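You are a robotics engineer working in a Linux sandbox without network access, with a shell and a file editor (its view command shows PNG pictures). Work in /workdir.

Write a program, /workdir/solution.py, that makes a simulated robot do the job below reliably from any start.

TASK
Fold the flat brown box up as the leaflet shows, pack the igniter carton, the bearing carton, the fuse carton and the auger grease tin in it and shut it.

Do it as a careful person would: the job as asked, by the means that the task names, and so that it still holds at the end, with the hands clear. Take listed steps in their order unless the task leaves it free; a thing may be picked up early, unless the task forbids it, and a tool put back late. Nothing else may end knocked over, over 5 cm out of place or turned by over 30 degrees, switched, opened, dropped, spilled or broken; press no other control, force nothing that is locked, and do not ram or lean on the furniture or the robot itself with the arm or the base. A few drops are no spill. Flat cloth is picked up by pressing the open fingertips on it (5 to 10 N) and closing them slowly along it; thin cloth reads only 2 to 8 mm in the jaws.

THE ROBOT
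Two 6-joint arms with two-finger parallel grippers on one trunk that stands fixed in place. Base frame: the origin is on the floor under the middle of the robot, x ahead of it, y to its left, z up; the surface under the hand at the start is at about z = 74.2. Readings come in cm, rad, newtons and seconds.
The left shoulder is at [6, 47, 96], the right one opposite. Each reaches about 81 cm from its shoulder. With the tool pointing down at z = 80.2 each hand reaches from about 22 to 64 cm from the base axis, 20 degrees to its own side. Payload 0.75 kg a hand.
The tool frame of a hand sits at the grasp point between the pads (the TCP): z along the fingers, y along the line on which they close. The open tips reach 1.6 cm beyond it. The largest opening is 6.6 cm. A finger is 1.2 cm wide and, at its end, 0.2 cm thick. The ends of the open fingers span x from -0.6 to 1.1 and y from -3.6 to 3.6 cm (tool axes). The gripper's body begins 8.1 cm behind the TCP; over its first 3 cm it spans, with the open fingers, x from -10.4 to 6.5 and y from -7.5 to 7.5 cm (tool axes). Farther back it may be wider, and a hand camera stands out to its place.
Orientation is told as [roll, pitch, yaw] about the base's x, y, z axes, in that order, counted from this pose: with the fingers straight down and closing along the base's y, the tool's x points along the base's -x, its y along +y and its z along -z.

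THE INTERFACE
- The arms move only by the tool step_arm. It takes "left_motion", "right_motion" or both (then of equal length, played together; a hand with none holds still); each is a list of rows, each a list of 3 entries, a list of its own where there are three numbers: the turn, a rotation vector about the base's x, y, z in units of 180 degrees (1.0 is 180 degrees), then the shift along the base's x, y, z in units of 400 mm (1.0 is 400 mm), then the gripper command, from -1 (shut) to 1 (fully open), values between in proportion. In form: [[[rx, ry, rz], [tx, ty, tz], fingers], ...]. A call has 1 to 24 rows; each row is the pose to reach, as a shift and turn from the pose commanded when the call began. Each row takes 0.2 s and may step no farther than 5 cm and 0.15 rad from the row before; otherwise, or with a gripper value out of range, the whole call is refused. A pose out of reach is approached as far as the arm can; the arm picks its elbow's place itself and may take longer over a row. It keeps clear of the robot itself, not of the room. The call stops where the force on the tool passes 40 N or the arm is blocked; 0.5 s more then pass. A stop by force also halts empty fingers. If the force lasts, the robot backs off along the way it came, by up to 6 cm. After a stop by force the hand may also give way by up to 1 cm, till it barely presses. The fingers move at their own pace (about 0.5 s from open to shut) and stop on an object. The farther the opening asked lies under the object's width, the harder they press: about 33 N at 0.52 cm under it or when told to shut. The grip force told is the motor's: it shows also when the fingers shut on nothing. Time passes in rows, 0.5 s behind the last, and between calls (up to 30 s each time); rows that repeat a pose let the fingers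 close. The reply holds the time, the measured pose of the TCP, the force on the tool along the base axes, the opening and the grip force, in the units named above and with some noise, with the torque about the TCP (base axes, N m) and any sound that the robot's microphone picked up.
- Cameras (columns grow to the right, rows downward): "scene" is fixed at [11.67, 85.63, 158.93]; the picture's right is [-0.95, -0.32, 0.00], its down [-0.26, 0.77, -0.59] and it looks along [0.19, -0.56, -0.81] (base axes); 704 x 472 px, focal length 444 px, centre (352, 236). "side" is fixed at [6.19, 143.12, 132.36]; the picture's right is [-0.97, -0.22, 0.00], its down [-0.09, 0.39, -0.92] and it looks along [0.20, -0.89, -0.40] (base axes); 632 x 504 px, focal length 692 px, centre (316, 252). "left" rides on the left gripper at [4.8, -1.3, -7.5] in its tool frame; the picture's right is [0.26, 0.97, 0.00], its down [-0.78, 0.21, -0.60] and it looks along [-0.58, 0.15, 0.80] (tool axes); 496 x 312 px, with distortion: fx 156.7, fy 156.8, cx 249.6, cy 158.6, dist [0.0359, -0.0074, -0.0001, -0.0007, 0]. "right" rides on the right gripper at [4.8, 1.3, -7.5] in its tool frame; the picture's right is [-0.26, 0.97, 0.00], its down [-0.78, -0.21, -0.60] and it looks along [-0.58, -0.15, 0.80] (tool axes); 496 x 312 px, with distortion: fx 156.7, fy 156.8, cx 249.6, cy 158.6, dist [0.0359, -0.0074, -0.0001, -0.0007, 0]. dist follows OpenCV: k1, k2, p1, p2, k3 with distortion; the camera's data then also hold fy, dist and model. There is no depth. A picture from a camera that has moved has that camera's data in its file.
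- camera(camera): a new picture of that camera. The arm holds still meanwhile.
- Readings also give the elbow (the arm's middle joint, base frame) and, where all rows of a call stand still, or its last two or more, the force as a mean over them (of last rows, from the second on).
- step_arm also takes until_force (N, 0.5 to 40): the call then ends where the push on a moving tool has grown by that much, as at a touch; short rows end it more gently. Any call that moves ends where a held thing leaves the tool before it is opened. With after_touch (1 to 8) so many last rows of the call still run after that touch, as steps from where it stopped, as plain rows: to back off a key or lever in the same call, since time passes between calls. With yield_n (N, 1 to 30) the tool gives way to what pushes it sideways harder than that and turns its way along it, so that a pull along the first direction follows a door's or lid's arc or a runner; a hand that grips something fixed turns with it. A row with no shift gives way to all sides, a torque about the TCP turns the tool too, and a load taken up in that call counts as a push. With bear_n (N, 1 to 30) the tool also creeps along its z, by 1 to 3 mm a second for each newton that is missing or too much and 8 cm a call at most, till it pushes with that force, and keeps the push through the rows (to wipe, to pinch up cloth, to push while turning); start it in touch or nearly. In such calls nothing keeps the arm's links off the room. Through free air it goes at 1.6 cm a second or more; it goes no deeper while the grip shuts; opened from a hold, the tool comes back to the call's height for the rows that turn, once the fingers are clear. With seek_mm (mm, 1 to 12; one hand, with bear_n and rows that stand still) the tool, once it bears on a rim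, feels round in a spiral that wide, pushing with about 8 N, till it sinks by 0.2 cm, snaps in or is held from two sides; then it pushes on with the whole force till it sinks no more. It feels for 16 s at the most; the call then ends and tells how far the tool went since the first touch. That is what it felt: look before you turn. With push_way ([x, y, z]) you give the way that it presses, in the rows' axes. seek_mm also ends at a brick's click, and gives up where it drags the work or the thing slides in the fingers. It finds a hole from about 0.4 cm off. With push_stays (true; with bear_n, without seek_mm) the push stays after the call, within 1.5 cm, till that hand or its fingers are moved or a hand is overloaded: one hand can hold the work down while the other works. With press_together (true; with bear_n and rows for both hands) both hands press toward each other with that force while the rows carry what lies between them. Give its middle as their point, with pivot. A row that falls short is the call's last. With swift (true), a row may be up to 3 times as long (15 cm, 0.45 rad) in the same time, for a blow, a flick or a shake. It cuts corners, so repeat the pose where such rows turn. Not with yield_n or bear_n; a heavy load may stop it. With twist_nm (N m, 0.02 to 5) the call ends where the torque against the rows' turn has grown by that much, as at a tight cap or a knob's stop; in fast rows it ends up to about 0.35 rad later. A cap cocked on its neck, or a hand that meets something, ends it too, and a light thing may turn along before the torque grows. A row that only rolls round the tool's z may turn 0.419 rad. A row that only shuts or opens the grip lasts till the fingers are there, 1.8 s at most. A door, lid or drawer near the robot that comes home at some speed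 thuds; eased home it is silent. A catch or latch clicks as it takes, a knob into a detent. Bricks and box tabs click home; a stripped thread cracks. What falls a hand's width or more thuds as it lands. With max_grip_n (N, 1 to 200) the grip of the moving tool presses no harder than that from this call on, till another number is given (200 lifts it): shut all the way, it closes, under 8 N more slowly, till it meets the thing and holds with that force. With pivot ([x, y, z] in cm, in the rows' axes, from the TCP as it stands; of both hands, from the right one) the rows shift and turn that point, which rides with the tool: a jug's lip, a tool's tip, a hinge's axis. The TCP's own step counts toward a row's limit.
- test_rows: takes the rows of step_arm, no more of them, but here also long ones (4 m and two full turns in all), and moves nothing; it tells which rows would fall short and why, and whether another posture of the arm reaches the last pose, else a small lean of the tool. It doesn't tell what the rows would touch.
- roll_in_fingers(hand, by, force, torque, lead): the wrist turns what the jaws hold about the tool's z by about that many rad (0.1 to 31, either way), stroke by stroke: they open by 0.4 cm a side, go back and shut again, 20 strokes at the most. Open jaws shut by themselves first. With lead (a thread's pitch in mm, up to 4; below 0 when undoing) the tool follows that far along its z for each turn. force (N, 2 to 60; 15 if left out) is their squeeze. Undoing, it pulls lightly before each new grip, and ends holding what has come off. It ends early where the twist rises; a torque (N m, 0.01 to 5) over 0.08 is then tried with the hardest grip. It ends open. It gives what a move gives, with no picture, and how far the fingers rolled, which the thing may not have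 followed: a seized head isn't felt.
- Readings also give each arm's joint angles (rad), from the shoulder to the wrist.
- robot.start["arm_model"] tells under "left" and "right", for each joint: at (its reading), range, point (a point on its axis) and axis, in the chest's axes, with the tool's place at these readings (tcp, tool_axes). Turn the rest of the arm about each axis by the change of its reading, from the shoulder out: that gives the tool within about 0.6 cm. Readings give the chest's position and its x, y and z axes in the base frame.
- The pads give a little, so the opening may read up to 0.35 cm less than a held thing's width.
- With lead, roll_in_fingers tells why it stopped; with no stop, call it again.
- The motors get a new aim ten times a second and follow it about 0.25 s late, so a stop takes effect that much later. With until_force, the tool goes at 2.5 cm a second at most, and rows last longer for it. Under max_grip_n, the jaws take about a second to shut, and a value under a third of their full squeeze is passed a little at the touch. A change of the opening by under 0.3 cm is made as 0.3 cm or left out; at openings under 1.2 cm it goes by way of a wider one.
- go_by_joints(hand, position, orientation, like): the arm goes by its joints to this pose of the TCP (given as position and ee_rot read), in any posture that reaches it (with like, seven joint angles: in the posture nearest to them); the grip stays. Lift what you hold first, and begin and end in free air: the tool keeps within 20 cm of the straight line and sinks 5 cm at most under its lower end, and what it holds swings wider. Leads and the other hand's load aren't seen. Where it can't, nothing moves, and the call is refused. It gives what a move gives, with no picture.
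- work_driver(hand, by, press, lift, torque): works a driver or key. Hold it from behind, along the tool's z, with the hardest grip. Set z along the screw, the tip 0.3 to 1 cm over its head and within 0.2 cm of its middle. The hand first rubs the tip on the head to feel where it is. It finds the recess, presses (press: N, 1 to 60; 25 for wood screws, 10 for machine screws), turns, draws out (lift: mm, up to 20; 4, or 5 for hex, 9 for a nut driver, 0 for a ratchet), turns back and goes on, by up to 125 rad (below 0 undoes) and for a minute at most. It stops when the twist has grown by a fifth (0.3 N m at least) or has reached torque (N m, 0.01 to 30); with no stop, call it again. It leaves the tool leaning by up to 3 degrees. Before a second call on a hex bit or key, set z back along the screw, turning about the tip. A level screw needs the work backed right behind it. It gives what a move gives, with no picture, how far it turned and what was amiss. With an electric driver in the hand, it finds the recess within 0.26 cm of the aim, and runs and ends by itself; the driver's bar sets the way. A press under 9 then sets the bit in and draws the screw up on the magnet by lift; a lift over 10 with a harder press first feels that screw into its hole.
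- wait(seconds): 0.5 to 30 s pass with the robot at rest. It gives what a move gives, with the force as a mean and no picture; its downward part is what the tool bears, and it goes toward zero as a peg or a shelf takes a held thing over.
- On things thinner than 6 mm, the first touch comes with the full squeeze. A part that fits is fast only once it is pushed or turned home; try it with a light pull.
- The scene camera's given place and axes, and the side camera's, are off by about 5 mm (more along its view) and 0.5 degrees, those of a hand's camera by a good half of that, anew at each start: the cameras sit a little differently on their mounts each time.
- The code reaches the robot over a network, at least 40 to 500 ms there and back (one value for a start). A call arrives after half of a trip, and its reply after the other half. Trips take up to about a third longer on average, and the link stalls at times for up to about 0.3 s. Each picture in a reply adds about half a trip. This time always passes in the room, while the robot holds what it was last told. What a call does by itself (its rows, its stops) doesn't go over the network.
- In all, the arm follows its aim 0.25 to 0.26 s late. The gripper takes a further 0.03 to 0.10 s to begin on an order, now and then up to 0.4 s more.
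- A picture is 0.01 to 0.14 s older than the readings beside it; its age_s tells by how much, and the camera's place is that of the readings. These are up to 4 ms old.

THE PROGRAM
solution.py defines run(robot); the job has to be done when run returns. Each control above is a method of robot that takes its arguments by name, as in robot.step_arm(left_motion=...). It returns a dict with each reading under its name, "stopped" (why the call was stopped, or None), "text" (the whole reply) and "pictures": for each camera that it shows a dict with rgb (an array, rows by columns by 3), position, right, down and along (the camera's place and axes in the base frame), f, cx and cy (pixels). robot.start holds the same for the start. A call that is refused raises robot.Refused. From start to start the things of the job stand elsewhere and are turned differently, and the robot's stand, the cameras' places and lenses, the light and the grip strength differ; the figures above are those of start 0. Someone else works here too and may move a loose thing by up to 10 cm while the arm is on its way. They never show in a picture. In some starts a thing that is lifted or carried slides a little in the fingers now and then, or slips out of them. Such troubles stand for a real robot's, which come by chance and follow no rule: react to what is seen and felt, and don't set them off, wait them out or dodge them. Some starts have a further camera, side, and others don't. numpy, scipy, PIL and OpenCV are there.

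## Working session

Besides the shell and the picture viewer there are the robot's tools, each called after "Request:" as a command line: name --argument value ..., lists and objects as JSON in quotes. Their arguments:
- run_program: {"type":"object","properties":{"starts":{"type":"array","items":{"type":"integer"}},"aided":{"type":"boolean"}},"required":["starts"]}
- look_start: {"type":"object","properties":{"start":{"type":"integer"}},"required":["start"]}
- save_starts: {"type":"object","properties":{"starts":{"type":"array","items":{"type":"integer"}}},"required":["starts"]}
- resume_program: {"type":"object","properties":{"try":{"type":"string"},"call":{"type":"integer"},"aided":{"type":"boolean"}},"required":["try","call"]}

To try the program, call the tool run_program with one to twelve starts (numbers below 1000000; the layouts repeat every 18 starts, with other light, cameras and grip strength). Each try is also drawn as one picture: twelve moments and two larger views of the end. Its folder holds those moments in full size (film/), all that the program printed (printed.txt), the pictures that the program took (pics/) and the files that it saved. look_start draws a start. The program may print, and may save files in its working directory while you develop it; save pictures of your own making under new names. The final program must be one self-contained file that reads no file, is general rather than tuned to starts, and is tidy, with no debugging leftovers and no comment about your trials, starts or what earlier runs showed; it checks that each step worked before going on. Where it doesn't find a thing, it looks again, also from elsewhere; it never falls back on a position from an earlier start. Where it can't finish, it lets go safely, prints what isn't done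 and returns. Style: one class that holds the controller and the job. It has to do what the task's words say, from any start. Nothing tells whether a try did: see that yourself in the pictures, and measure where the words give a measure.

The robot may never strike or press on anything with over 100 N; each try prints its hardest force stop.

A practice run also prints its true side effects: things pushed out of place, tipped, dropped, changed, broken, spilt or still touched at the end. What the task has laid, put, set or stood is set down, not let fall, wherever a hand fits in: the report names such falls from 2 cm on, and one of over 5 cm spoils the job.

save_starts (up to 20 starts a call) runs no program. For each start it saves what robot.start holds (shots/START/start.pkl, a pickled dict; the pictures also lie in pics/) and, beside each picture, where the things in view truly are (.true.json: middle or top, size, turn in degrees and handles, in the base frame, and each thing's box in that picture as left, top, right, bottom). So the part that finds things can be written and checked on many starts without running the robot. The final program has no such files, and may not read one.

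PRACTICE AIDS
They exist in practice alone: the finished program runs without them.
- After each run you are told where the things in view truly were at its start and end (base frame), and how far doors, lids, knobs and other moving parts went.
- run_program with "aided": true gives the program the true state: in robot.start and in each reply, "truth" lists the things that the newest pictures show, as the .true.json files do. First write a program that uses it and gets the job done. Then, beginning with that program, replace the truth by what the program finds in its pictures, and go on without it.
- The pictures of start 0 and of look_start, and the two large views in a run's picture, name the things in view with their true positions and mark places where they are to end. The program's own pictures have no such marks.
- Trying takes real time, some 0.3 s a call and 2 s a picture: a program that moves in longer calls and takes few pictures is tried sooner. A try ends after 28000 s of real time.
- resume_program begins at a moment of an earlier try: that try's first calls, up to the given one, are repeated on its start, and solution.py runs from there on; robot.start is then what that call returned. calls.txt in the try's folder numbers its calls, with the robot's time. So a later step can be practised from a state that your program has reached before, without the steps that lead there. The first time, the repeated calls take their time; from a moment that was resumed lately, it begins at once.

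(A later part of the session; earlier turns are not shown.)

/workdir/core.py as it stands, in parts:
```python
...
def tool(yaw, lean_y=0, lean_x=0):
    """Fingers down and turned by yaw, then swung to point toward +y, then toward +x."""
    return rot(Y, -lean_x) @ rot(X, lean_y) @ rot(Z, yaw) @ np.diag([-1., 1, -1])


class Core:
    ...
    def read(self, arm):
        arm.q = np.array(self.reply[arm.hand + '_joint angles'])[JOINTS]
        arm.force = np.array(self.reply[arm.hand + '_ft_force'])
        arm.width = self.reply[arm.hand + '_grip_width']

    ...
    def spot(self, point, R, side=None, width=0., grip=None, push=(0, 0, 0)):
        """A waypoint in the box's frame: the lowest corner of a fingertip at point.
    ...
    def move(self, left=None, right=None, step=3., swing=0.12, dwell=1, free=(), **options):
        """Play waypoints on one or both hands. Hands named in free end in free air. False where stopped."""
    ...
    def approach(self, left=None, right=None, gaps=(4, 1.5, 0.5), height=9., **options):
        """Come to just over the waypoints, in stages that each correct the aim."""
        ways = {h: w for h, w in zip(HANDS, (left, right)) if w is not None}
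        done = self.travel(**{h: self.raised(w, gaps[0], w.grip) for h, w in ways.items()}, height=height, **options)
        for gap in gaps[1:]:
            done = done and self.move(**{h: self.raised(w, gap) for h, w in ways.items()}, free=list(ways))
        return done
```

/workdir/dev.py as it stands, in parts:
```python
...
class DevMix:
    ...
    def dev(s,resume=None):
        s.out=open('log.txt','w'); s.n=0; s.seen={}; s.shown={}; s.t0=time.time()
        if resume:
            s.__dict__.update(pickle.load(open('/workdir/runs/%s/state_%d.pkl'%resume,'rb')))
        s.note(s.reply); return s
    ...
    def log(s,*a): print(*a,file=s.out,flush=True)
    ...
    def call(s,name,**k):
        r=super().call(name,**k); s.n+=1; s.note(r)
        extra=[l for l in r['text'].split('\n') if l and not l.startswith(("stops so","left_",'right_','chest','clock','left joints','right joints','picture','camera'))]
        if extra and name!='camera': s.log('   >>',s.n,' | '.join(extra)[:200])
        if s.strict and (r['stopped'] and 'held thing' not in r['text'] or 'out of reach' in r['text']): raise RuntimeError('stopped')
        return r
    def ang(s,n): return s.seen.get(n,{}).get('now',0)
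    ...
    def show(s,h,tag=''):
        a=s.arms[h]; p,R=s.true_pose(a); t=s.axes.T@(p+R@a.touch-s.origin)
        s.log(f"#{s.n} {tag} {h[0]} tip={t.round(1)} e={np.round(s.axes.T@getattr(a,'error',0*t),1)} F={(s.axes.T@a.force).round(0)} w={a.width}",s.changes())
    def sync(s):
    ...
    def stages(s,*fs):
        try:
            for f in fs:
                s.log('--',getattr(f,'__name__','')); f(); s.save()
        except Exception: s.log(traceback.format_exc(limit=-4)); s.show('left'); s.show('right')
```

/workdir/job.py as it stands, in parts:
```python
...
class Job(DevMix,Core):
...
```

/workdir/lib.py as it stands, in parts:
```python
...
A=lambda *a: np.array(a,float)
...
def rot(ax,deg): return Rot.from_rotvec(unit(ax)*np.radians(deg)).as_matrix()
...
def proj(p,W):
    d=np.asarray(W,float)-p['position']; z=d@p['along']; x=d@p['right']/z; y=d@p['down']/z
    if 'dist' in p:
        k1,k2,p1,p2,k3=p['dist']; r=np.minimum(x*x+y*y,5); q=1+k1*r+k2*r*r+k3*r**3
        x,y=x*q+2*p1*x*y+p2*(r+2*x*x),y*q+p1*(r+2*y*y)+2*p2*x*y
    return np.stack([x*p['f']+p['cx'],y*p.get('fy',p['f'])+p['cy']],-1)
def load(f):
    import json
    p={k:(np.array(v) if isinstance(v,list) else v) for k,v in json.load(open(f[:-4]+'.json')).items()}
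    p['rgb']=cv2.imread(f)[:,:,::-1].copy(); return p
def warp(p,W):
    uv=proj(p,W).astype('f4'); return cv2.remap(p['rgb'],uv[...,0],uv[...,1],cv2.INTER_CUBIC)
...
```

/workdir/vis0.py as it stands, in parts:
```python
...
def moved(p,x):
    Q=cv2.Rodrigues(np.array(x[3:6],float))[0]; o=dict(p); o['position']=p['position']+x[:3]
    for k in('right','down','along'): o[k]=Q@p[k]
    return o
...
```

```bash
cd /workdir && cat vis0.py cal0.py lib.py mont.py
```

```text
from lib import *
from scipy.optimize import least_squares
from scipy.ndimage import map_coordinates
HALF=[(0,-19.3),(3.8,-19.3),(4.1,-19.6),(7.0,-19.6),(7.3,-19.3),(9.5,-19.3),(9.8,-14.75),None,(10.45,-14.7),(13.9,-14.7),(14.93,-13.0),(14.93,-8.8),(15.08,-8.8),(15.08,8.8),(14.93,8.8),(14.93,13),(13.9,14.4),(10.45,14.4),None,(11.0,15.2),(12.5,16.9),(13.8,19.3),(13.8,29.1),(9.9,30.6),None,(9.1,31.4),(8.1,35.4),(0,35.4)]
def samples(half=HALF,step=0.5):
    P=[];N=[]
    for a,b in zip(half[:-1],half[1:]):
        if a is None or b is None: continue
        a=A(*a);b=A(*b); L=np.linalg.norm(b-a)
        if L<0.8: continue
        t=(b-a)/L
        for s in np.linspace(0.25,L-0.25,int(L/step)+1):
            for m in(1,-1): P.append([m*(a+t*s)[0],(a+t*s)[1],0.3]); N.append([m*t[1],-t[0],0])
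    return np.array(P),np.array(N)
def moved(p,x):
    Q=cv2.Rodrigues(np.array(x[3:6],float))[0]; o=dict(p); o['position']=p['position']+x[:3]
    for k in('right','down','along'): o[k]=Q@p[k]
    return o
def fit(p,P,N,prior=(1.5,0.06),x=None,ranges=(22,14,8,4,3)):
    im=cv2.GaussianBlur(p['rgb'].astype('f4'),(0,0),0.7); sc=im[...,0]-im[...,2]*0.5; tan=(im[...,0]-im[...,2])/(im.sum(2)+30); dark=im.max(2)
    H,Wd=sc.shape; x=np.zeros(6) if x is None else x
    for r in ranges:
        c=moved(p,x); uv=proj(c,P); T=np.cross(Z,N); tg=proj(c,P+0.1*T)-uv; tg/=np.linalg.norm(tg,axis=1)[:,None]; n=np.c_[tg[:,1],-tg[:,0]]; n*=np.sign(((proj(c,P+0.1*N)-uv)*n).sum(1))[:,None]
        s=np.arange(-r-4,r+4.1,0.5); pts=uv[:,None]+s[None,:,None]*n[:,None]
        g=lambda I: map_coordinates(I,[pts[...,1]-.5,pts[...,0]-.5],order=1,cval=np.nan)
        a,t,dk=g(sc),g(tan),g(dark)
        gr=a[:,7:-9]-a[:,9:-7]; good=(t[:,4:-12]>0.07)&(t[:,16:]<0.0)&(dk[:,16:]>35)&(dk[:,4:-12]>60)
        gr=np.where(good&np.isfinite(gr),gr,0); i=gr.argmax(1); k=np.arange(len(i)); ok=(gr[k,i]>8)&((P-c['position'])@c['along']>2)&(i>0)&(i<gr.shape[1]-1)
        i=np.clip(i,1,gr.shape[1]-2); l,m,rr=gr[k,i-1],gr[k,i],gr[k,i+1]; off=np.where((l>0)&(rr>0),0.25*(l-rr)/(l-2*m+rr-1e-6),0)
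        tgt=uv+(s[8:-8][i]+off)[:,None]*n
        f=lambda x: np.r_[((proj(moved(p,x),P[ok])-tgt[ok])*n[ok]).sum(1),x[:3]/prior[0],x[3:]/prior[1]]
        o=least_squares(f,x,loss='cauchy',f_scale=max(0.5,r/5)); x=o.x
    e=o.fun[:-6]
    return x,ok.sum(),np.median(np.abs(e)),np.sqrt(np.diag(np.linalg.inv(o.jac.T@o.jac)))*0.5
if __name__=='__main__':
    st,data=pickle.load(open('runs/005_start4/data.pkl','rb'))
    c=A(36.32,9.42,74.2); B=rot(Z,3.45); P,N=samples(); P=c+P@B.T; N=N@B.T
    out=[]; S=24; u,v=np.meshgrid(np.arange(-17,17,1/S),np.arange(37,-21,-1/S)); Wp=c+np.stack([u,v,0*u+0.3],-1)@B.T; acc=np.zeros(u.shape+(3,)); wt=np.zeros(u.shape)+1e-12
    for h,cmd,r,p in data:
        if p is None: continue
        x,n,e,sd=fit(p,P,N); R=Rot.from_euler('xyz',r[h+'_ee_rot']).as_matrix()@R0; t=np.array(r[h+'_position'])+1.6*R[:,2]
        Q=cv2.Rodrigues(x[3:])[0]; dt=p['position']+x[:3]+Q@(t-p['position'])-t
        if len(out)%3==0: print(h[0],n,round(e,2),'tip',dt,'rot',np.degrees(x[3:]).round(1),'sd',sd[:3].max().round(2),np.degrees(sd[3:].max()).round(1),'q',np.degrees(r[h+'_joint angles']).round(0)[[0,1,3,4,5,6]])
        out.append((h,r,p,x,n,e,sd))
        if e<0.5 and n>60:
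            m=moved(p,x); m['cx']-=.5; m['cy']-=.5; im=warp(m,Wp).astype(float); d=Wp-m['position']; w=(d@m['along']>1)*(cv2.erode(im.max(2),np.ones((15,15)))>25)*(15/np.linalg.norm(d,axis=2))**8
            acc+=im*w[...,None]; wt+=w
    pickle.dump(out,open('fits.pkl','wb'))
    im=(acc/wt[...,None]).astype('u1')
    for a,b in zip(HALF[:-1],HALF[1:]):
        if a and b: cv2.line(im,(int((a[0]+17)*S),int((37-a[1])*S)),(int((b[0]+17)*S),int((37-b[1])*S)),(255,0,0))
    cv2.imwrite('pics/a.png',np.rot90(im)[:,:,::-1])
from vis0 import *
exec(open('sysid.py').read().split('pan=[]')[0].split("'rb'))")[1])
st,data=pickle.load(open('runs/005_start4/data.pkl','rb')); F=pickle.load(open('fits.pkl','rb'))
for h in('left','right'):
    K=Kin(st['arm_model'][h]); alld=[d for d in data if d[0]==h]
    qa=np.array([np.array(d[2][h+'_joint angles'])[K.k] for d in alld]); S=[];s=np.zeros(6)
    for i in range(len(qa)):
        s=np.clip(s+(qa[i]-qa[i-1])/0.004,-1,1) if i else s
        S.append(s)
    S=[s for s,d in zip(S,alld) if d[3] is not None]
    D=[f+(s,) for f,s in zip([f for f in F if f[0]==h],S) if f[4]>40 and f[5]<0.3]
    q=np.array([np.array(d[1][h+'_joint angles'])[K.k] for d in D]); G=np.array([grav(K,a) for a in q])
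    def res(x,use,full=False):
        o=[]
        for d,a,g in zip(D,q,G):
            p=d[2]; C=np.column_stack([p['right'],p['down'],p['along']]); P,R=K.fk(a); mp=R.T@(p['position']-P); mR=R.T@C
            P2,R2=K.fk(a+np.radians(x[:6]+x[12:18]*g*('g' in use)+x[18:24]*d[7]*('b' in use)+x[27:33]*np.tanh(g/0.03)*('s' in use)))
            cp=P2+R2@(mp+x[6:9])+x[24:27]*('o' in use); cR=R2@cv2.Rodrigues(np.radians(x[9:12]))[0]@mR
            m=moved(p,d[3]); Cm=np.column_stack([m['right'],m['down'],m['along']])
            e=np.r_[cp-m['position'],cv2.Rodrigues(cR@Cm.T)[0].ravel()]
            o.append(np.r_[e[:3],np.degrees(e[3:])] if full else e/(d[6]+[.05,.05,.05,.002,.002,.002]))
        return np.array(o) if full else np.r_[np.ravel(o),x/np.r_[[4]*6,[.4]*3,[1]*3,[1,.3,.5,3,3,3],[1]*6,[1]*3,[1]*6]]
    for use in('','o','og','ogb','ogbs'):
        x=least_squares(res,np.zeros(33),args=(use,),loss='soft_l1').x; r=res(x,use,True)
        print(h,use,len(D),'med',np.median(np.abs(r),0)*1.48,'\n   off',x[:6],'mount',x[6:12],'\n   g',x[12:18],'back',x[18:24],'base',x[24:27],'sg',x[27:])
import numpy as np, cv2, pickle
from scipy.spatial.transform import Rotation as Rot
np.set_printoptions(precision=2,suppress=True,linewidth=200)
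R0=np.diag([-1.,1,-1])
A=lambda *a: np.array(a,float)
def unit(v): v=np.array(v,float); return v/np.linalg.norm(v)
def rot(ax,deg): return Rot.from_rotvec(unit(ax)*np.radians(deg)).as_matrix()
X,Y,Z=np.eye(3)
def frame(z,y):
    z=unit(z); y=np.array(y,float); y=unit(y-z*(y@z)); return np.column_stack([np.cross(y,z),y,z])
def framex(z,x):
    z=unit(z); x=np.array(x,float); x=unit(x-z*(x@z)); return np.column_stack([x,np.cross(z,x),z])
class Bot:
    def __init__(s,robot):
        s.r=robot; s.last=robot.start; s.cmd={}; s.g={}; s.log=[]
        for h in('left','right'):
            s.cmd[h]=s.pose(h); s.g[h]=1 if s.last[h+'_grip_width']>3 else -1
    def pose(s,h):
        return np.array(s.last[h+'_position']),Rot.from_euler('xyz',s.last[h+'_ee_rot']).as_matrix()@R0
    def force(s,h): return np.array(s.last[h+'_ft_force'])
    def dense(s,h,way,step,turn):
        p0,Ra=s.cmd[h]; out=[]
        for p,R in way:
            rv=Rot.from_matrix(R@Ra.T).as_rotvec(); d=np.array(p)-p0
            n=int(max(np.linalg.norm(d)/step,np.linalg.norm(rv)/turn)-1e-6)+1
            out+=[(p0+d*k/n,Rot.from_rotvec(rv*k/n).as_matrix()@Ra) for k in range(1,n+1)]
            p0,Ra=np.array(p,float),R
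        return out
    def go(s,left=None,right=None,gl=None,gr=None,step=3,turn=0.13,hold=0,**kw):
        ways={h:s.dense(h,w if isinstance(w,list) else [w],step,turn) for h,w in(('left',left),('right',right)) if w is not None}
        for h,g in(('left',gl),('right',gr)):
            if g is not None:
                s.g[h]=g
                ways.setdefault(h,[s.cmd[h]])
        n=max(len(w) for w in ways.values())+hold
        for h in ways: ways[h]+=[ways[h][-1]]*(n-len(ways[h]))
        for i in range(0,n,24):
            args={}
            for h,w in ways.items():
                p0,Ra=s.cmd[h]
                args[h+'_motion']=[[(Rot.from_matrix(R@Ra.T).as_rotvec()/np.pi).tolist(),((p-p0)/40).tolist(),float(s.g[h])] for p,R in w[i:i+24]]
            s.last=s.r.step_arm(**args,**kw); s.log.append({k:v for k,v in s.last.items() if k!='pictures'})
            for h,w in ways.items(): s.cmd[h]=w[i:i+24][-1]
            extra=[l for l in s.last['text'].split('\n') if not l.startswith(('left_','right_','chest','clock','left joints','right joints'))]
            if extra: print('   >>',extra)
            if s.last['stopped']:
                print('   STOP',s.last['stopped'])
                for h in ways: s.cmd[h]=s.pose(h)
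                break
        return s.last
    def show(s,h,tag=''):
        p,R=s.pose(h); c,Rc=s.cmd[h]
        print(f"{tag} t={s.last['clock']} {h[0]} p={p} err={p-c} rerr={np.degrees(Rot.from_matrix(R@Rc.T).as_rotvec()).round(1)} F={s.force(h)} w={s.last[h+'_grip_width']}")
    def cam(s,c):
        r=s.r.camera(camera=c); s.lastcam=r
        return r['pictures'][c]
    def truth(s,r=None):
        r=r or s.last
        return {t['name'].replace('flat brown box ','').replace('flat brown box','box'):t for t in r['truth']}
    def angles(s,r=None):
        t=s.truth(r)
        o={n:v['now'] for n,v in t.items() if 'now' in v and abs(v['now'])>0.5}
        if 'box' in t: o['box']=(t['box']['centre'],t['box']['yaw'],t['box']['tilt'])
        return o
def proj(p,W):
    d=np.asarray(W,float)-p['position']; z=d@p['along']; x=d@p['right']/z; y=d@p['down']/z
    if 'dist' in p:
        k1,k2,p1,p2,k3=p['dist']; r=np.minimum(x*x+y*y,5); q=1+k1*r+k2*r*r+k3*r**3
        x,y=x*q+2*p1*x*y+p2*(r+2*x*x),y*q+p1*(r+2*y*y)+2*p2*x*y
    return np.stack([x*p['f']+p['cx'],y*p.get('fy',p['f'])+p['cy']],-1)
def load(f):
    import json
    p={k:(np.array(v) if isinstance(v,list) else v) for k,v in json.load(open(f[:-4]+'.json')).items()}
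    p['rgb']=cv2.imread(f)[:,:,::-1].copy(); return p
def warp(p,W):
    uv=proj(p,W).astype('f4'); return cv2.remap(p['rgb'],uv[...,0],uv[...,1],cv2.INTER_CUBIC)
def ik(h,p,R):
    """returns reach (cm, max 60.6), joint angles approx, elbow"""
    S=A(6,47 if h=='left' else -47,96); W=np.array(p)-19.97*R[:,2]; d=W-S
    az=np.arctan2(d[1],d[0]); r=np.hypot(d[0],d[1]); D=np.linalg.norm(d)
    c=np.clip((30.6**2+D*D-30.02**2)/(2*30.6*D),-1,1); e=np.arctan2(d[2],r)+np.arccos(c)
    rad=A(np.cos(az),np.sin(az),0); El=S+30.6*(np.cos(e)*rad+np.sin(e)*Z)
    f=unit(W-El); n=np.cross(Z,rad); up=np.cross(f,n); z=R[:,2]
    j5=np.arccos(np.clip(f@z,-1,1)); j4=np.arctan2(z@n,-z@up)
    ax=unit(np.cross(f,z)); j6=np.arctan2(np.cross(ax,R[:,1])@z,ax@R[:,1])
    return dict(D=round(D,1),j4=round(np.degrees(j4)),j5=round(np.degrees(j5)),j6=round(np.degrees(j6)),W=W.round(1),El=El.round(1))
def tool(yaw,tx=0,ty=0):
    """tool turned by yaw, then leaned so that it points tx deg toward +x and ty toward +y"""
    z=unit([np.tan(np.radians(tx)),np.tan(np.radians(ty)),-1]); y=rot(Z,yaw)@Y
    return framex(z,rot(Z,yaw)@-X) if abs(y[1])>0.7 else frame(z,y)
def tip(p,R,y=0): return (np.array(p,float)-R@A(0,y,1.6),R)
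class Kin:
    def __init__(s,m,chest=(0,0,96)):
        k=[0,1,3,4,5,6]; s.k=k
        s.at=np.array(m['at'])[k]; s.pt=np.array(m['point'])[k]+chest; s.ax=np.array([unit(m['axis'][i]) for i in k])
        s.tcp=np.array(m['tcp'])+chest; s.R=Rot.from_matrix(np.array(m['tool_axes']).T).as_matrix(); s.range=np.array(m['range'])[k]
    def fk(s,q,jac=False):
        R=np.eye(3); t=np.zeros(3); ax=[];pt=[]
        for a,p,d in zip(s.ax,s.pt,np.array(q)-s.at):
            ax.append(R@a); pt.append(R@p+t)
            Q=cv2.Rodrigues(a*d)[0]; t=t+R@(p-Q@p); R=R@Q
        P=R@s.tcp+t
        if jac: return P,R@s.R,np.vstack([np.cross(ax,P-np.array(pt)).T,np.array(ax).T])
        return P,R@s.R
    def ik(s,p,R,q):
        q=np.array(q,float)
        for _ in range(60):
            P,Q,J=s.fk(q,True); e=np.r_[p-P,20*cv2.Rodrigues(R@Q.T)[0].ravel()]; J=J*np.array([1,1,1,20,20,20])[:,None]
            if np.abs(e).max()<1e-3: break
            d=np.linalg.solve(J.T@J+0.05*np.eye(6),J.T@e); q+=d*min(1,0.3/np.abs(d).max())
        return q
import sys,glob
from PIL import Image, ImageDraw
# usage: mont.py cols scale [crop l,t,r,b] files...
cols=int(sys.argv[1]); sc=float(sys.argv[2]); fs=sys.argv[3:]; crop=None
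if ',' in fs[0]: crop=tuple(map(int,fs[0].split(','))); fs=fs[1:]
ims=[]
for f in fs:
    im=Image.open(f).convert('RGB')
    if crop and not f.endswith(('left.png','right.png')): im=im.crop(crop)
    if f.endswith(('left.png','right.png')): im=im.rotate(180)
    im=im.resize((int(im.width*sc),int(im.height*sc)),Image.LANCZOS).point(lambda v:int(255*(v/255)**0.75))
    ImageDraw.Draw(im).text((3,3),f.split('/')[-1][:-4],fill=(255,255,0)); ims.append(im)
w=max(i.width for i in ims);h=max(i.height for i in ims)
M=Image.new('RGB',(w*cols,h*((len(ims)+cols-1)//cols)))
for i,im in enumerate(ims): M.paste(im,((i%cols)*w,(i//cols)*h))
M.save('/workdir/pics/a.png'); print(M.size)
```

View /workdir/runs/037_start4/film.png

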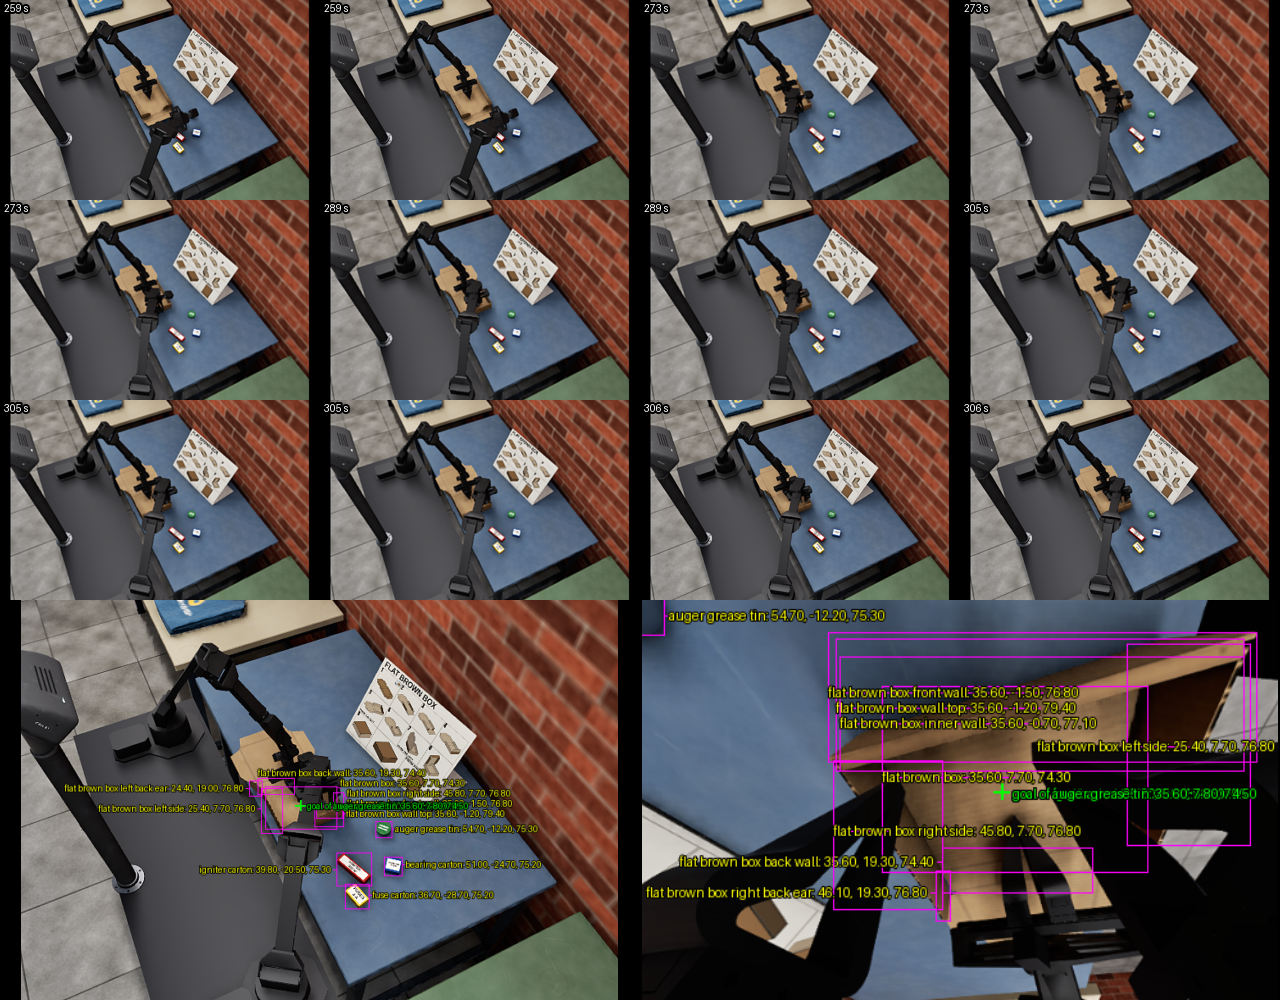

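```bash
cd /workdir && cat runs/037_start4/printed.txt | cut -c1-400 | head -60; python3 -c "
import pickle
s=pickle.load(open('runs/037_start4/state_152.pkl','rb'))
for k,v in s['seen'].items(): print(k,{a:b for a,b in v.items() if a!='name'})
"
```

```text
box {'centre': [35.6, 7.7, 74.3], 'size': [20.3, 18.3, 0.3], 'yaw': 0.0, 'tilt': 0, 'foot_top_z': [74.2, 74.5]}
igniter carton {'centre': [39.8, -20.5, 75.3], 'size': [11.0, 3.2, 2.2], 'yaw': -69.0, 'tilt': 0, 'foot_top_z': [74.2, 76.4]}
inside {'top': [35.6, 7.8, 74.5], 'size': [17.6, 14.6], 'yaw': 0.0}
bearing carton {'centre': [51.0, -24.7, 75.2], 'size': [4.6, 4.6, 2.0], 'yaw': 140.0, 'tilt': 0, 'foot_top_z': [74.2, 76.2]}
fuse carton {'centre': [36.7, -28.7, 75.2], 'size': [6.2, 3.8, 2.0], 'yaw': -78.0, 'tilt': 0, 'foot_top_z': [74.2, 76.2]}
auger grease tin {'centre': [54.7, -12.2, 75.3], 'size': [4.8, 4.8, 2.1], 'yaw': -49.0, 'tilt': 0, 'foot_top_z': [74.2, 76.3]}
front wall {'centre': [35.6, -1.5, 76.8], 'moves': 'turns', 'axis': [-1.0, 0.0, 0.0], 'pivot': [35.6, -1.5, 74.3], 'now': 89.7, 'shut_open': [90.0, 0.0]}
left side {'centre': [25.4, 7.7, 76.8], 'moves': 'turns', 'axis': [0.0, 1.0, 0.0], 'pivot': [25.5, 7.7, 74.3], 'now': 88.9, 'shut_open': [90.0, 0.0]}
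wall top {'centre': [35.6, -1.2, 79.4], 'moves': 'turns', 'axis': [-1.0, 0.0, 0.0], 'pivot': [35.6, -1.5, 79.3], 'now': 69.9, 'shut_open': [90.0, 0.0]}
left front ear {'centre': [28.4, -1.2, 76.9], 'handles': [[30.7, -1.2, 75.9]], 'moves': 'turns', 'axis': [-0.02, 0.0, 1.0], 'pivot': [25.4, -1.2, 76.9], 'now': 89.6, 'shut_open': [90.0, 0.0]}
back wall {'centre': [35.6, 19.3, 74.4], 'moves': 'turns', 'axis': [1.0, 0.0, 0.0], 'pivot': [35.6, 16.8, 74.3], 'now': 0.2, 'shut_open': [90.0, 0.0]}
right side {'centre': [45.8, 7.7, 76.8], 'moves': 'turns', 'axis': [0.0, -1.0, 0.0], 'pivot': [45.8, 7.7, 74.3], 'now': 88.3, 'shut_open': [90.0, 0.0]}
inner wall {'centre': [35.6, -0.7, 77.1], 'handles': [[35.6, -0.7, 75.5]], 'moves': 'turns', 'axis': [-1.0, 0.0, 0.0], 'pivot': [35.6, -0.9, 79.5], 'now': 107.3, 'shut_open': [90.0, 0.0]}
right front ear {'centre': [42.9, -1.1, 76.9], 'handles': [[40.6, -1.2, 76.5]], 'moves': 'turns', 'axis': [-0.03, 0.0, -1.0], 'pivot': [45.9, -1.1, 76.9], 'now': 89.6, 'shut_open': [90.0, 0.0]}
left back ear {'centre': [24.4, 19.0, 76.8], 'handles': [[23.7, 21.0, 75.8]], 'moves': 'turns', 'axis': [0.02, 0.0, -1.0], 'pivot': [25.4, 16.5, 76.9], 'now': -20.5, 'shut_open': [90.0, 0.0]}
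right back ear {'centre': [46.1, 19.3, 76.8], 'handles': [[46.3, 21.3, 76.4]], 'moves': 'turns', 'axis': [0.03, 0.0, 1.0], 'pivot': [45.8, 16.5, 76.9], 'now': -6.0, 'shut_open': [90.0, 0.0]}
lid {'centre': [34.8, 29.7, 74.4], 'moves': 'turns', 'axis': [1.0, 0.02, 0.0], 'pivot': [35.0, 21.0, 74.4], 'now': -0.0, 'shut_open': [90.0, 0.0]}
right lid wing {'centre': [47.0, 30.8, 74.4], 'handles': [[48.4, 32.0, 74.4]], 'moves': 'turns', 'axis': [0.0, -1.0, 0.0], 'pivot': [45.1, 30.5, 74.4], 'now': 0.0, 'shut_open': [90.0, 0.0]}
left lid wing {'centre': [27.9, 27.6, 74.4], 'handles': [[26.5, 28.6, 74.4]], 'moves': 'turns', 'axis': [-0.07, 1.0, 0.0], 'pivot': [29.9, 27.4, 74.3], 'now': 0.0, 'shut_open': [90.0, 0.0]}
```

```bash
cd /workdir && python3 - <<'E'
import re
s=open('dev.py').read()
s=s.replace("""        if extra and name!='camera': s.log""","""        print(s.n,name,r['text'],sorted(k for k in r if not k.startswith(('left_','right_'))),file=open('texts.txt','a'))
        if extra and name!='camera': s.log""")
open('dev.py','w').write(s)
E
cat > solution.py <<'E'
import sys; sys.path.insert(0,'/workdir')
from job import *
def run(robot):
    s=Job(robot).dev(('033_start4',123))
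    def tabs():
        s.call('wait',seconds=1); s.sync()
        for u in (5.5,-5.5):
            def at(grip,z=.8,P=0,dv=0): return s.spot((u,-8.8+dv,z),tool(0,0),grip=grip,push=(0,0,-P))
            s.approach(right=at(3),gaps=(5.5,2,0),height=7,max_grip_n=200); s.move(right=at(0),dwell=4); s.show('right','sq')
            s.move(right=at(0,P=15),dwell=2); s.show('right','down')
            s.move(right=at(0,P=0,dv=-1),dwell=2); s.show('right','out')
            s.move(right=at(0,P=0,dv=0),dwell=2); s.move(right=at(3),dwell=3); s.show('right','open')
            s.move(right=at(3,7))
    s.stages(s.front_roll,tabs)
E
python3 dry.py | cut -c1-250
```

```text
-- front_roll
== ok, clock 16 {'right': 'j2<52 j3>61 j5>31 |j4|<51 |j6|<54'} 
-- tabs
== ok, clock 39 {'right': 'j2<59 j3>45 j5>57 |j4|<4 |j6|<59'} 
```

Request:
resume_program --try "033_start4" --call 123 --aided true

```text
start 4: the program ran to its end; ended at 315 s after 34 calls; force stops 0; side effects: spares box is still touched; picture: runs/038_start4/film.png
truly, at the start (base frame, cm): flat brown box middle [36.3, 9.4, 74.3], turned 3.0 degrees; igniter carton middle [39.6, -16.9, 75.3], turned -72.0 degrees; flat brown box inside top [36.3, 9.5, 74.5], turned 3.0 degrees; bearing carton middle [51.0, -24.7, 75.2], turned 140.0 degrees; fuse carton middle [36.7, -28.7, 75.2], turned -78.0 degrees; auger grease tin middle [53.1, -12.3, 75.3], turned -42.0 degrees; flat brown box front wall middle [37.0, -2.2, 74.3], turned to -0.0 degrees (shut 90.0, open 0.0); flat brown box left side middle [23.7, 8.6, 74.3], turned to 0.0 degrees (shut 90.0, open 0.0); flat brown box wall top middle [37.2, -5.0, 74.3], turned to -0.0 degrees (shut 90.0, open 0.0); flat brown box left front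 ear middle [24.5, -3.1, 74.3], turned to -0.0 degrees (shut 90.0, open 0.0); flat brown box back wall middle [35.7, 21.0, 74.3], turned to -0.0 degrees (shut 90.0, open 0.0); flat brown box right side middle [48.9, 10.1, 74.3], turned to 0.0 degrees (shut 90.0, open 0.0); flat brown box inner wall middle [37.4, -7.8, 74.3], turned to 0.0 degrees (shut 90.0, open 0.0); flat brown box right front ear middle [49.6, -1.6, 74.3], turned to -0.0 degrees (shut 90.0, open 0.0); flat brown box left back ear middle [23.1, 20.2, 74.3], turned to 0.0 degrees (shut 90.0, open 0.0); flat brown box right back ear middle [48.2, 21.7, 74.3], turned to 0.0 degrees (shut 90.0, open 0.0)
truly, at the end (base frame, cm): flat brown box middle [35.4, 7.2, 74.3], turned 0.0 degrees; igniter carton middle [39.8, -20.5, 75.3], turned -69.0 degrees; flat brown box inside top [35.4, 7.4, 74.5], turned 0.0 degrees; bearing carton middle [51.0, -24.7, 75.2], turned 140.0 degrees; fuse carton middle [36.7, -28.7, 75.2], turned -78.0 degrees; auger grease tin middle [54.7, -12.2, 75.3], turned -49.0 degrees; flat brown box wall top middle [35.4, -1.6, 79.4], turned to 69.7 degrees (shut 90.0, open 0.0); flat brown box left front ear middle [28.2, -1.6, 76.8], turned to 89.6 degrees (shut 90.0, open 0.0); flat brown box inner wall middle [35.4, -1.2, 77.1], turned to 108.4 degrees (shut 90.0, open 0.0); flat brown box back wall middle [35.5, 18.9, 74.3], turned to 0.0 degrees (shut 90.0, open 0.0); flat brown box front wall middle [35.4, -1.9, 76.8], turned to 89.8 degrees (shut 90.0, open 0.0); flat brown box right side middle [45.7, 7.2, 76.8], turned to 88.3 degrees (shut 90.0, open 0.0); flat brown box left side middle [25.3, 7.3, 76.8], turned to 89.4 degrees (shut 90.0, open 0.0); flat brown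 box right back ear middle [46.0, 18.8, 76.8], turned to -6.0 degrees (shut 90.0, open 0.0); flat brown box left back ear middle [24.4, 18.7, 76.8], turned to -20.5 degrees (shut 90.0, open 0.0); flat brown box right front ear middle [42.7, -1.6, 76.9], turned to 89.6 degrees (shut 90.0, open 0.0)
truly, parts that move: flat brown box front wall turns from 90 (shut) to 0 (open) degrees: -0 at the start, -0 to 90.2 on the way, 89.8 at the end; flat brown box left side turns from 90 (shut) to 0 (open) degrees: 0 at the start, 0 to 90.1 on the way, 89.4 at the end; flat brown box wall top turns from 90 (shut) to 0 (open) degrees: -0 at the start, -0 to 97.5 on the way, 69.7 at the end; flat brown box left front ear turns from 90 (shut) to 0 (open) degrees: -0 at the start, -0 to 92.7 on the way, 89.6 at the end; flat brown box back wall turns from 90 (shut) to 0 (open) degrees: -0 at the start, -0 to 0.3 on the way, 0 at the end; flat brown box right side turns from 90 (shut) to 0 (open) degrees: 0 at the start, 0 to 90.1 on the way, 88.3 at the end; flat brown box inner wall turns from 90 (shut) to 0 (open) degrees: 0 at the start, 0 to 110 on the way, 108.4 at the end; flat brown box right front ear turns from 90 (shut) to 0 (open) degrees: -0 at the start, -0 to 94.9 on the way, 89.6 at the end
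```

```bash
cd /workdir && cat runs/038_start4/log.txt; grep -v -E '^(left_|right_|chest|left joints|right joints)' runs/038_start4/texts.txt | cut -c1-260 | head -60; grep -i -c -E 'click|sound|hear' runs/038_start4/texts.txt; sed -n 1,22p runs/038_start4/texts.txt | cut -c1-200
```

```text
-- front_roll
#125 0 r tip=[-0.  -9.1  9.3] e=[-0.   0.2 -0.1] F=[-4. -6. -1.] w=1.5 FW=87 IW=5 LBE=-20 LFE=89 LS=86 RBE=-6 RFE=89 RS=82 WT=6 box=35.6,7.8,74.3/0/0
#126 90 r tip=[-0.2 -4.9  5.3] e=[-0.2  0.1 -0.2] F=[-1. -2.  4.] w=5.12 FW=88 IW=14 LFE=93 LS=87 RFE=95 RS=86 WT=73
#127 130 r tip=[-0.2 -5.5  1.8] e=[-0.2 -0.2 -0.7] F=[-2. -4.  6.] w=4.34 IW=38 LFE=90 LS=90 RFE=90 RS=90 WT=97
#128 150 r tip=[-0.2 -6.5  0.7] e=[-0.2 -0.1 -0.8] F=[-3. -3.  4.] w=3.11 FW=89 IW=59 WT=98
#129 160 r tip=[-0.2 -6.8  0.7] e=[-0.2  0.2 -0.5] F=[-2. -0.  5.] w=2.6 IW=62 WT=97
#130 170 r tip=[-0.2 -7.3  0.7] e=[-0.2  0.3 -0.4] F=[3. 7. 0.] w=2.1 IW=77 WT=86
#131 180 r tip=[-0.2 -8.2  0.7] e=[-0.2  0.2 -0.2] F=[ 2.  6. -4.] w=1.11 FW=90 IW=107 RS=89 WT=70
   >> 132 stopped in row 1 (right hand): the held thing left the tool; the commanded pose is now the measured one
#133 squeeze r tip=[ 0.  -8.5  0.8] e=[ 0.  -0.2 -0.1] F=[  4.   9. -10.] w=0.81 IW=110 RS=88 box=35.6,7.4,74.4/0/0
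#136 open r tip=[ 0.5 -8.5  1.9] e=[ 0.5 -0.2  0.9] F=[-0.  0. -2.] w=3.01 IW=108
#137 up r tip=[ 0.8 -8.3  9.3] e=[0.8 0.  1.4] F=[-1. -1. -2.] w=3.01 
== saved 138  clock None real 32
-- tabs
#143 sq r tip=[ 5.4 -8.7  0.9] e=[-0.1  0.1  0.1] F=[-6. -6.  2.] w=0.83 IW=110 WT=71
#144 down r tip=[ 5.4 -8.7  0.9] e=[-0.1  0.1  0.1] F=[-2. -2. 16.] w=0.83 IW=109
#145 out r tip=[ 5.  -9.1  0.9] e=[-0.5  0.7  0.1] F=[ 7. 16. -5.] w=0.83 box=35.4,7.3,74.3/-1/0
#147 open r tip=[ 5.3 -8.7  1. ] e=[-0.2  0.1  0.2] F=[-3. -5.  1.] w=3.02 WT=70 box=35.6,7.4,74.3/0/0
#152 sq r tip=[-5.3 -8.8  0.9] e=[0.2 0.  0.1] F=[-4. -8.  3.] w=0.81 IW=110
#153 down r tip=[-5.3 -8.8  0.9] e=[0.2 0.  0.1] F=[-0. -2. 17.] w=0.81 
#154 out r tip=[-5.6 -9.   0.9] e=[-0.1  0.7  0.1] F=[ 6. 13. -6.] w=0.83 
#156 open r tip=[-5.5 -8.8  0.8] e=[-0. -0.  0.] F=[-2. -5.  2.] w=3.02 IW=108 LS=89
== saved 157  clock 315.1 real 72
124 step_arm clock: 261.5
125 step_arm clock: 265.4
126 step_arm clock: 268.2
127 step_arm clock: 270.1
128 step_arm clock: 271.5
129 step_arm clock: 273.3
130 step_arm clock: 274.6
131 step_arm clock: 276.4
132 step_arm clock: 277.8
stopped in row 1 (right hand): the held thing left the tool; the commanded pose is now the measured one ['chest axes', 'chest position', 'clock', 'pictures', "right joints allow a turn about the tool's z of", 'stopped', 'stopped in row 1 (right hand)', 'text',
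133 step_arm clock: 279.4
134 camera taken ['pictures', 'stopped', 'taken', 'text', 'truth']
135 camera taken ['pictures', 'stopped', 'taken', 'text', 'truth']
136 step_arm clock: 281.9
137 step_arm clock: 283.6
138 camera taken ['pictures', 'stopped', 'taken', 'text', 'truth']
139 wait clock: 285.9
140 step_arm clock: 288.0
141 step_arm clock: 289.5
142 step_arm clock: 290.7
143 step_arm clock: 292.6
144 step_arm clock: 294.0
145 step_arm clock: 295.5
146 step_arm clock: 296.9
147 step_arm clock: 298.8
148 step_arm clock: 300.4
149 step_arm clock: 302.7
150 step_arm clock: 304.1
151 step_arm clock: 305.4
152 step_arm clock: 307.2
153 step_arm clock: 308.7
154 step_arm clock: 310.1
155 step_arm clock: 311.6
156 step_arm clock: 313.4
157 step_arm clock: 315.1
0
124 step_arm clock: 261.5
left_position: [34.99, 10.53, 75.78]
left_ee_rot: [0.056, 0.548, 1.602]
left_ft_force: [-3.8, 2.8, 25.5]
left_torque: [-0.1, 0.02, -0.09]
left_grip_width: 0.0
left_grip_force: 25.8
left_joint angles: [0.719, 0.609, 0.0, 1.911, 1.049, 0.503, 1.395]
left_elbow: [22.61, 32.5, 117.2]
right_position: [36.8, -15.21, 79.59]
right_ee_rot: [0.536, 0.007, -0.058]
right_ft_force: [3.5, 2.2, -2.5]
right_torque: [-0.01, 0.09, 0.09]
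right_grip_width: 1.53
right_grip_force: 0.1
right_joint angles: [0.62, 0.457, 0.0, 2.014, 0.949, 0.518, -0.129]
right_elbow: [21.11, -36.2, 120.29]
right joints allow a turn about the tool's z of: [3.142, -2.967]
chest position: [-0.01, -0.0, 95.99]
chest axes: [[1.0, 0.0, 0.0004], [0.0, 1.0, 0.0], [-0.0004, 0.0, 1.0]] ['chest axes', 'chest position', 'clock', 'pictures', "right joints allow a turn about the tool's z of", 'stopped', 'text', 'trut
125 step_arm clock: 265.4
left_position: [35.03, 10.59, 75.77]
```

```bash
cd /workdir && cat > t.py <<'E'
from vis0 import *
F=pickle.load(open('fits.pkl','rb'))
c=A(36.32,9.42,74.2); B=rot(Z,3.45); S=50
u,v=np.meshgrid(np.arange(-11,11,1/S),np.arange(-6.5,-11,-1/S)); Wp=c+np.stack([u,v,0*u+0.3],-1)@B.T
o=[]
for h,r,p,x,n,e,sd in F:
    if e<0.5 and n>40:
        m=moved(p,x); m['cx']-=.5; m['cy']-=.5
        for uu in(5.5,-5.5):
            d=c+B@A(uu,-8.5,.3)-m['position']; uv=proj(m,c+B@A(uu,-8.5,.3))
            if 20<uv[0]<476 and 20<uv[1]<290 and d@m['along']>0: o.append((np.linalg.norm(d),uu,m))
o.sort(key=lambda a:a[0]); ims=[]
for d,uu,m in o[:4]:
    print(d,uu,B.T@(m['position']-c)); im=warp(m,Wp).copy()
    for vv in(-8,-8.47,-9.15): cv2.line(im,(0,int((-6.5-vv)*S)),(60,int((-6.5-vv)*S)),(255,0,0)); cv2.line(im,(500,int((-6.5-vv)*S)),(600,int((-6.5-vv)*S)),(255,0,0))
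    ims.append(im)
cv2.imwrite('pics/a.png',np.vstack(ims)[:,:,::-1])
E
python3 t.py
```

```text
14.101943386690683 5.5 [  0.15 -10.49  13.2 ]
14.880849295039857 5.5 [ 0.16 -9.69 14.14]
15.263082220511468 5.5 [ 1.74 -6.48 14.95]
15.348972624481505 5.5 [ 1.81 -9.2  15.18]
```

View /workdir/pics/a.png

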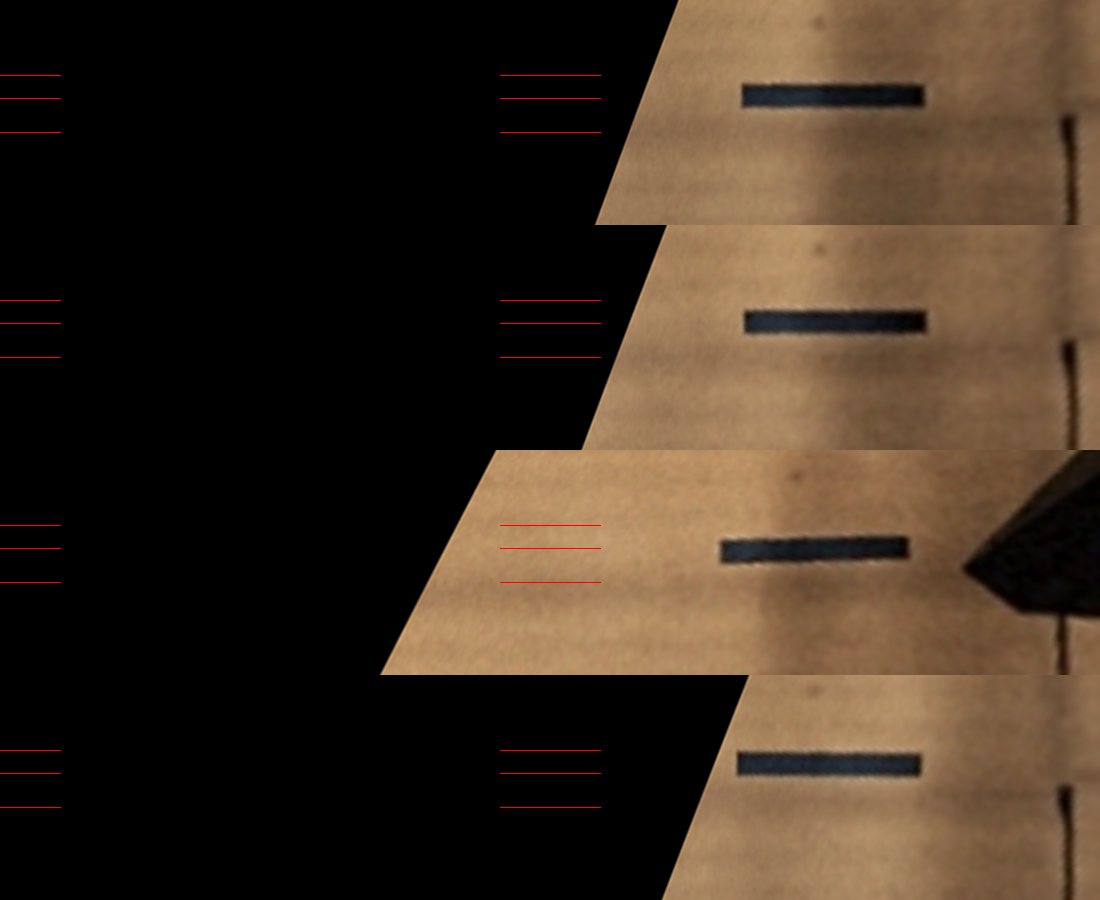

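```bash
cd /workdir && cat > solution.py <<'E'
import sys; sys.path.insert(0,'/workdir')
from job import *
def run(robot):
    s=Job(robot).dev(('036_start4',137))
    def seat():
        s.call('wait',seconds=1); s.sync()
        for v in (-8.3,-7.9):
            def at(P,z=5.3): return s.spot((0,v,z),tool(90,0),grip=0,push=(0,0,-P))
            s.approach(right=at(0),gaps=(2,.6),height=7)
            for P in (8,16,24,30):
                s.move(right=at(P,5.1)); s.show('right',P); s.log([s.ang(n) for n in('front wall','wall top','inner wall')])
            s.move(right=at(0,7)); s.show('right','up'); s.log([s.ang(n) for n in('front wall','wall top','inner wall')])
    s.stages(seat)
E
python3 dry.py | cut -c1-250 | tail -1
```

```text
== ok, clock 17 {'right': 'j2<49 j3>58 j5>70 |j4|<4 |j6|<54'} 
```

Request:
resume_program --try "036_start4" --call 137 --aided true

```text
start 4: the program ran to its end; ended at 306 s after 15 calls; force stops 0; side effects: spares box is still touched; picture: runs/039_start4/film.png
truly, at the start (base frame, cm): flat brown box middle [36.3, 9.4, 74.3], turned 3.0 degrees; igniter carton middle [39.6, -16.9, 75.3], turned -72.0 degrees; flat brown box inside top [36.3, 9.5, 74.5], turned 3.0 degrees; bearing carton middle [51.0, -24.7, 75.2], turned 140.0 degrees; fuse carton middle [36.7, -28.7, 75.2], turned -78.0 degrees; auger grease tin middle [53.1, -12.3, 75.3], turned -42.0 degrees; flat brown box front wall middle [37.0, -2.2, 74.3], turned to -0.0 degrees (shut 90.0, open 0.0); flat brown box left side middle [23.7, 8.6, 74.3], turned to 0.0 degrees (shut 90.0, open 0.0); flat brown box wall top middle [37.2, -5.0, 74.3], turned to -0.0 degrees (shut 90.0, open 0.0); flat brown box left front ear middle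 [24.5, -3.1, 74.3], turned to -0.0 degrees (shut 90.0, open 0.0); flat brown box back wall middle [35.7, 21.0, 74.3], turned to -0.0 degrees (shut 90.0, open 0.0); flat brown box right side middle [48.9, 10.1, 74.3], turned to 0.0 degrees (shut 90.0, open 0.0); flat brown box inner wall middle [37.4, -7.8, 74.3], turned to 0.0 degrees (shut 90.0, open 0.0); flat brown box right front ear middle [49.6, -1.6, 74.3], turned to -0.0 degrees (shut 90.0, open 0.0); flat brown box left back ear middle [23.1, 20.2, 74.3], turned to 0.0 degrees (shut 90.0, open 0.0); flat brown box right back ear middle [48.2, 21.7, 74.3], turned to 0.0 degrees (shut 90.0, open 0.0)
truly, at the end (base frame, cm): flat brown box middle [35.6, 7.7, 74.3], turned 0.0 degrees; igniter carton middle [39.8, -20.5, 75.3], turned -69.0 degrees; flat brown box inside top [35.6, 7.8, 74.5], turned 0.0 degrees; bearing carton middle [51.0, -24.7, 75.2], turned 140.0 degrees; fuse carton middle [36.7, -28.7, 75.2], turned -78.0 degrees; auger grease tin middle [54.7, -12.2, 75.3], turned -49.0 degrees; flat brown box wall top middle [35.6, -1.2, 79.4], turned to 69.9 degrees (shut 90.0, open 0.0); flat brown box inner wall middle [35.6, -0.7, 77.1], turned to 107.3 degrees (shut 90.0, open 0.0); flat brown box front wall middle [35.6, -1.5, 76.8], turned to 89.7 degrees (shut 90.0, open 0.0); flat brown box back wall middle [35.6, 19.3, 74.4], turned to 0.2 degrees (shut 90.0, open 0.0); flat brown box right side middle [45.8, 7.7, 76.8], turned to 88.3 degrees (shut 90.0, open 0.0); flat brown box left side middle [25.4, 7.7, 76.8], turned to 88.8 degrees (shut 90.0, open 0.0); flat brown box right back ear middle [46.1, 19.3, 76.8], turned to -6.0 degrees (shut 90.0, open 0.0); flat brown box left back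 ear middle [24.4, 19.0, 76.8], turned to -20.5 degrees (shut 90.0, open 0.0); flat brown box lid middle [35.6, 30.4, 74.4], turned to -0.3 degrees (shut 90.0, open 0.0); flat brown box right lid wing middle [47.2, 30.8, 74.4], turned to 0.0 degrees (shut 90.0, open 0.0)
truly, parts that move: flat brown box front wall turns from 90 (shut) to 0 (open) degrees: -0 at the start, -0 to 89.8 on the way, 89.7 at the end; flat brown box left side turns from 90 (shut) to 0 (open) degrees: 0 at the start, 0 to 89.7 on the way, 88.8 at the end; flat brown box wall top turns from 90 (shut) to 0 (open) degrees: -0 at the start, -0 to 70.3 on the way, 69.9 at the end; flat brown box left front ear turns from 90 (shut) to 0 (open) degrees: -0 at the start, -0 to -0 on the way, -0 at the end; flat brown box back wall turns from 90 (shut) to 0 (open) degrees: -0 at the start, -0 to 0.2 on the way, 0.2 at the end; flat brown box right side turns from 90 (shut) to 0 (open) degrees: 0 at the start, 0 to 88.7 on the way, 88.3 at the end; flat brown box inner wall turns from 90 (shut) to 0 (open) degrees: 0 at the start, 0 to 108.4 on the way, 107.3 at the end; flat brown box right front ear turns from 90 (shut) to 0 (open) degrees: -0 at the start, -0 to -0 on the way, -0 at the end
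```

```bash
cd /workdir && cat $(ls -d runs/* | tail -1)/log.txt
```

```text
-- seat
#141 8 r tip=[-0.2 -8.4  5.1] e=[-0.2 -0.1 -0. ] F=[-0.  1. 18.] w=0.0 FW=90 IW=108 LBE=-20 LFE=90 LS=89 RBE=-6 RFE=90 RS=88 WT=70 box=35.6,7.7,74.3/0/0
[89.8, 69.9, 107.9]
#142 16 r tip=[-0.2 -8.3  5.1] e=[-0.2 -0.  -0. ] F=[ 2.  3. 24.] w=0.0 
[89.8, 70.0, 107.8]
#143 24 r tip=[-0.2 -8.3  5.1] e=[-0.2 -0.   0. ] F=[ 1.  2. 29.] w=0.0 
[89.7, 70.1, 107.6]
#144 30 r tip=[-0.2 -8.3  5.1] e=[-0.2 -0.   0. ] F=[ 2.  5. 36.] w=0.0 
[89.7, 70.2, 107.5]
#145 up r tip=[-0.  -8.2  7. ] e=[-0.   0.1  0. ] F=[-1. -2. -3.] w=0.0 
[89.7, 69.9, 107.7]
#148 8 r tip=[-0.  -7.9  5.2] e=[-0.  -0.   0.1] F=[ 2.  2. 18.] w=0.0 
[89.7, 70.0, 107.5]
#149 16 r tip=[-0.1 -8.   5.1] e=[-0.1 -0.1 -0. ] F=[ 1.  2. 24.] w=0.0 IW=107
[89.7, 70.1, 107.3]
#150 24 r tip=[-0.  -7.9  5.1] e=[-0.1 -0.  -0. ] F=[ 5.  6. 30.] w=0.0 
[89.7, 70.2, 107.2]
#151 30 r tip=[ 0.  -8.   5.1] e=[ 0.  -0.1 -0. ] F=[ 4.  5. 36.] w=0.0 
[89.6, 70.3, 107.0]
#152 up r tip=[ 0.2 -7.7  7. ] e=[ 0.2  0.2 -0. ] F=[-1. -0. -3.] w=0.0 
[89.7, 70.0, 107.3]
== saved 152  clock 305.9 real 26
```

```bash
cd /workdir && cat > solution.py <<'E'
import sys; sys.path.insert(0,'/workdir')
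from job import *
def run(robot):
    s=Job(robot).dev(('036_start4',137))
    def A(t): s.log(t,[s.ang(n) for n in('front wall','wall top','inner wall')],s.arms['right'].width,s.reply.get('right_grip_force'))
    def seat():
        s.call('wait',seconds=1); s.sync()
        def at(grip,z=1.5,P=0,dv=0,lean=0): return s.spot((0,-8.8+dv,z),tool(0,lean),grip=grip,push=(0,0,-P))
        s.approach(right=at(2.5),gaps=(5.5,2,0),height=7)
        for F in (3,5,7,10,14,20,200):
            s.move(right=at(0),dwell=8,max_grip_n=F); A(F)
        s.call('camera',camera='left')
        for F in (14,10,7,5,3):
            s.move(right=at(0),dwell=4,max_grip_n=F); A(F)
        s.move(right=at(2.5),dwell=3); A('open'); s.move(right=at(2.5,8)); s.call('camera',camera='left')
    s.stages(seat)
E
python3 dry.py | cut -c1-250 | tail -1
```

```text
== ok, clock 31 {'right': 'j2<50 j3>61 j5>65 |j4|<4 |j6|<54'} 
```

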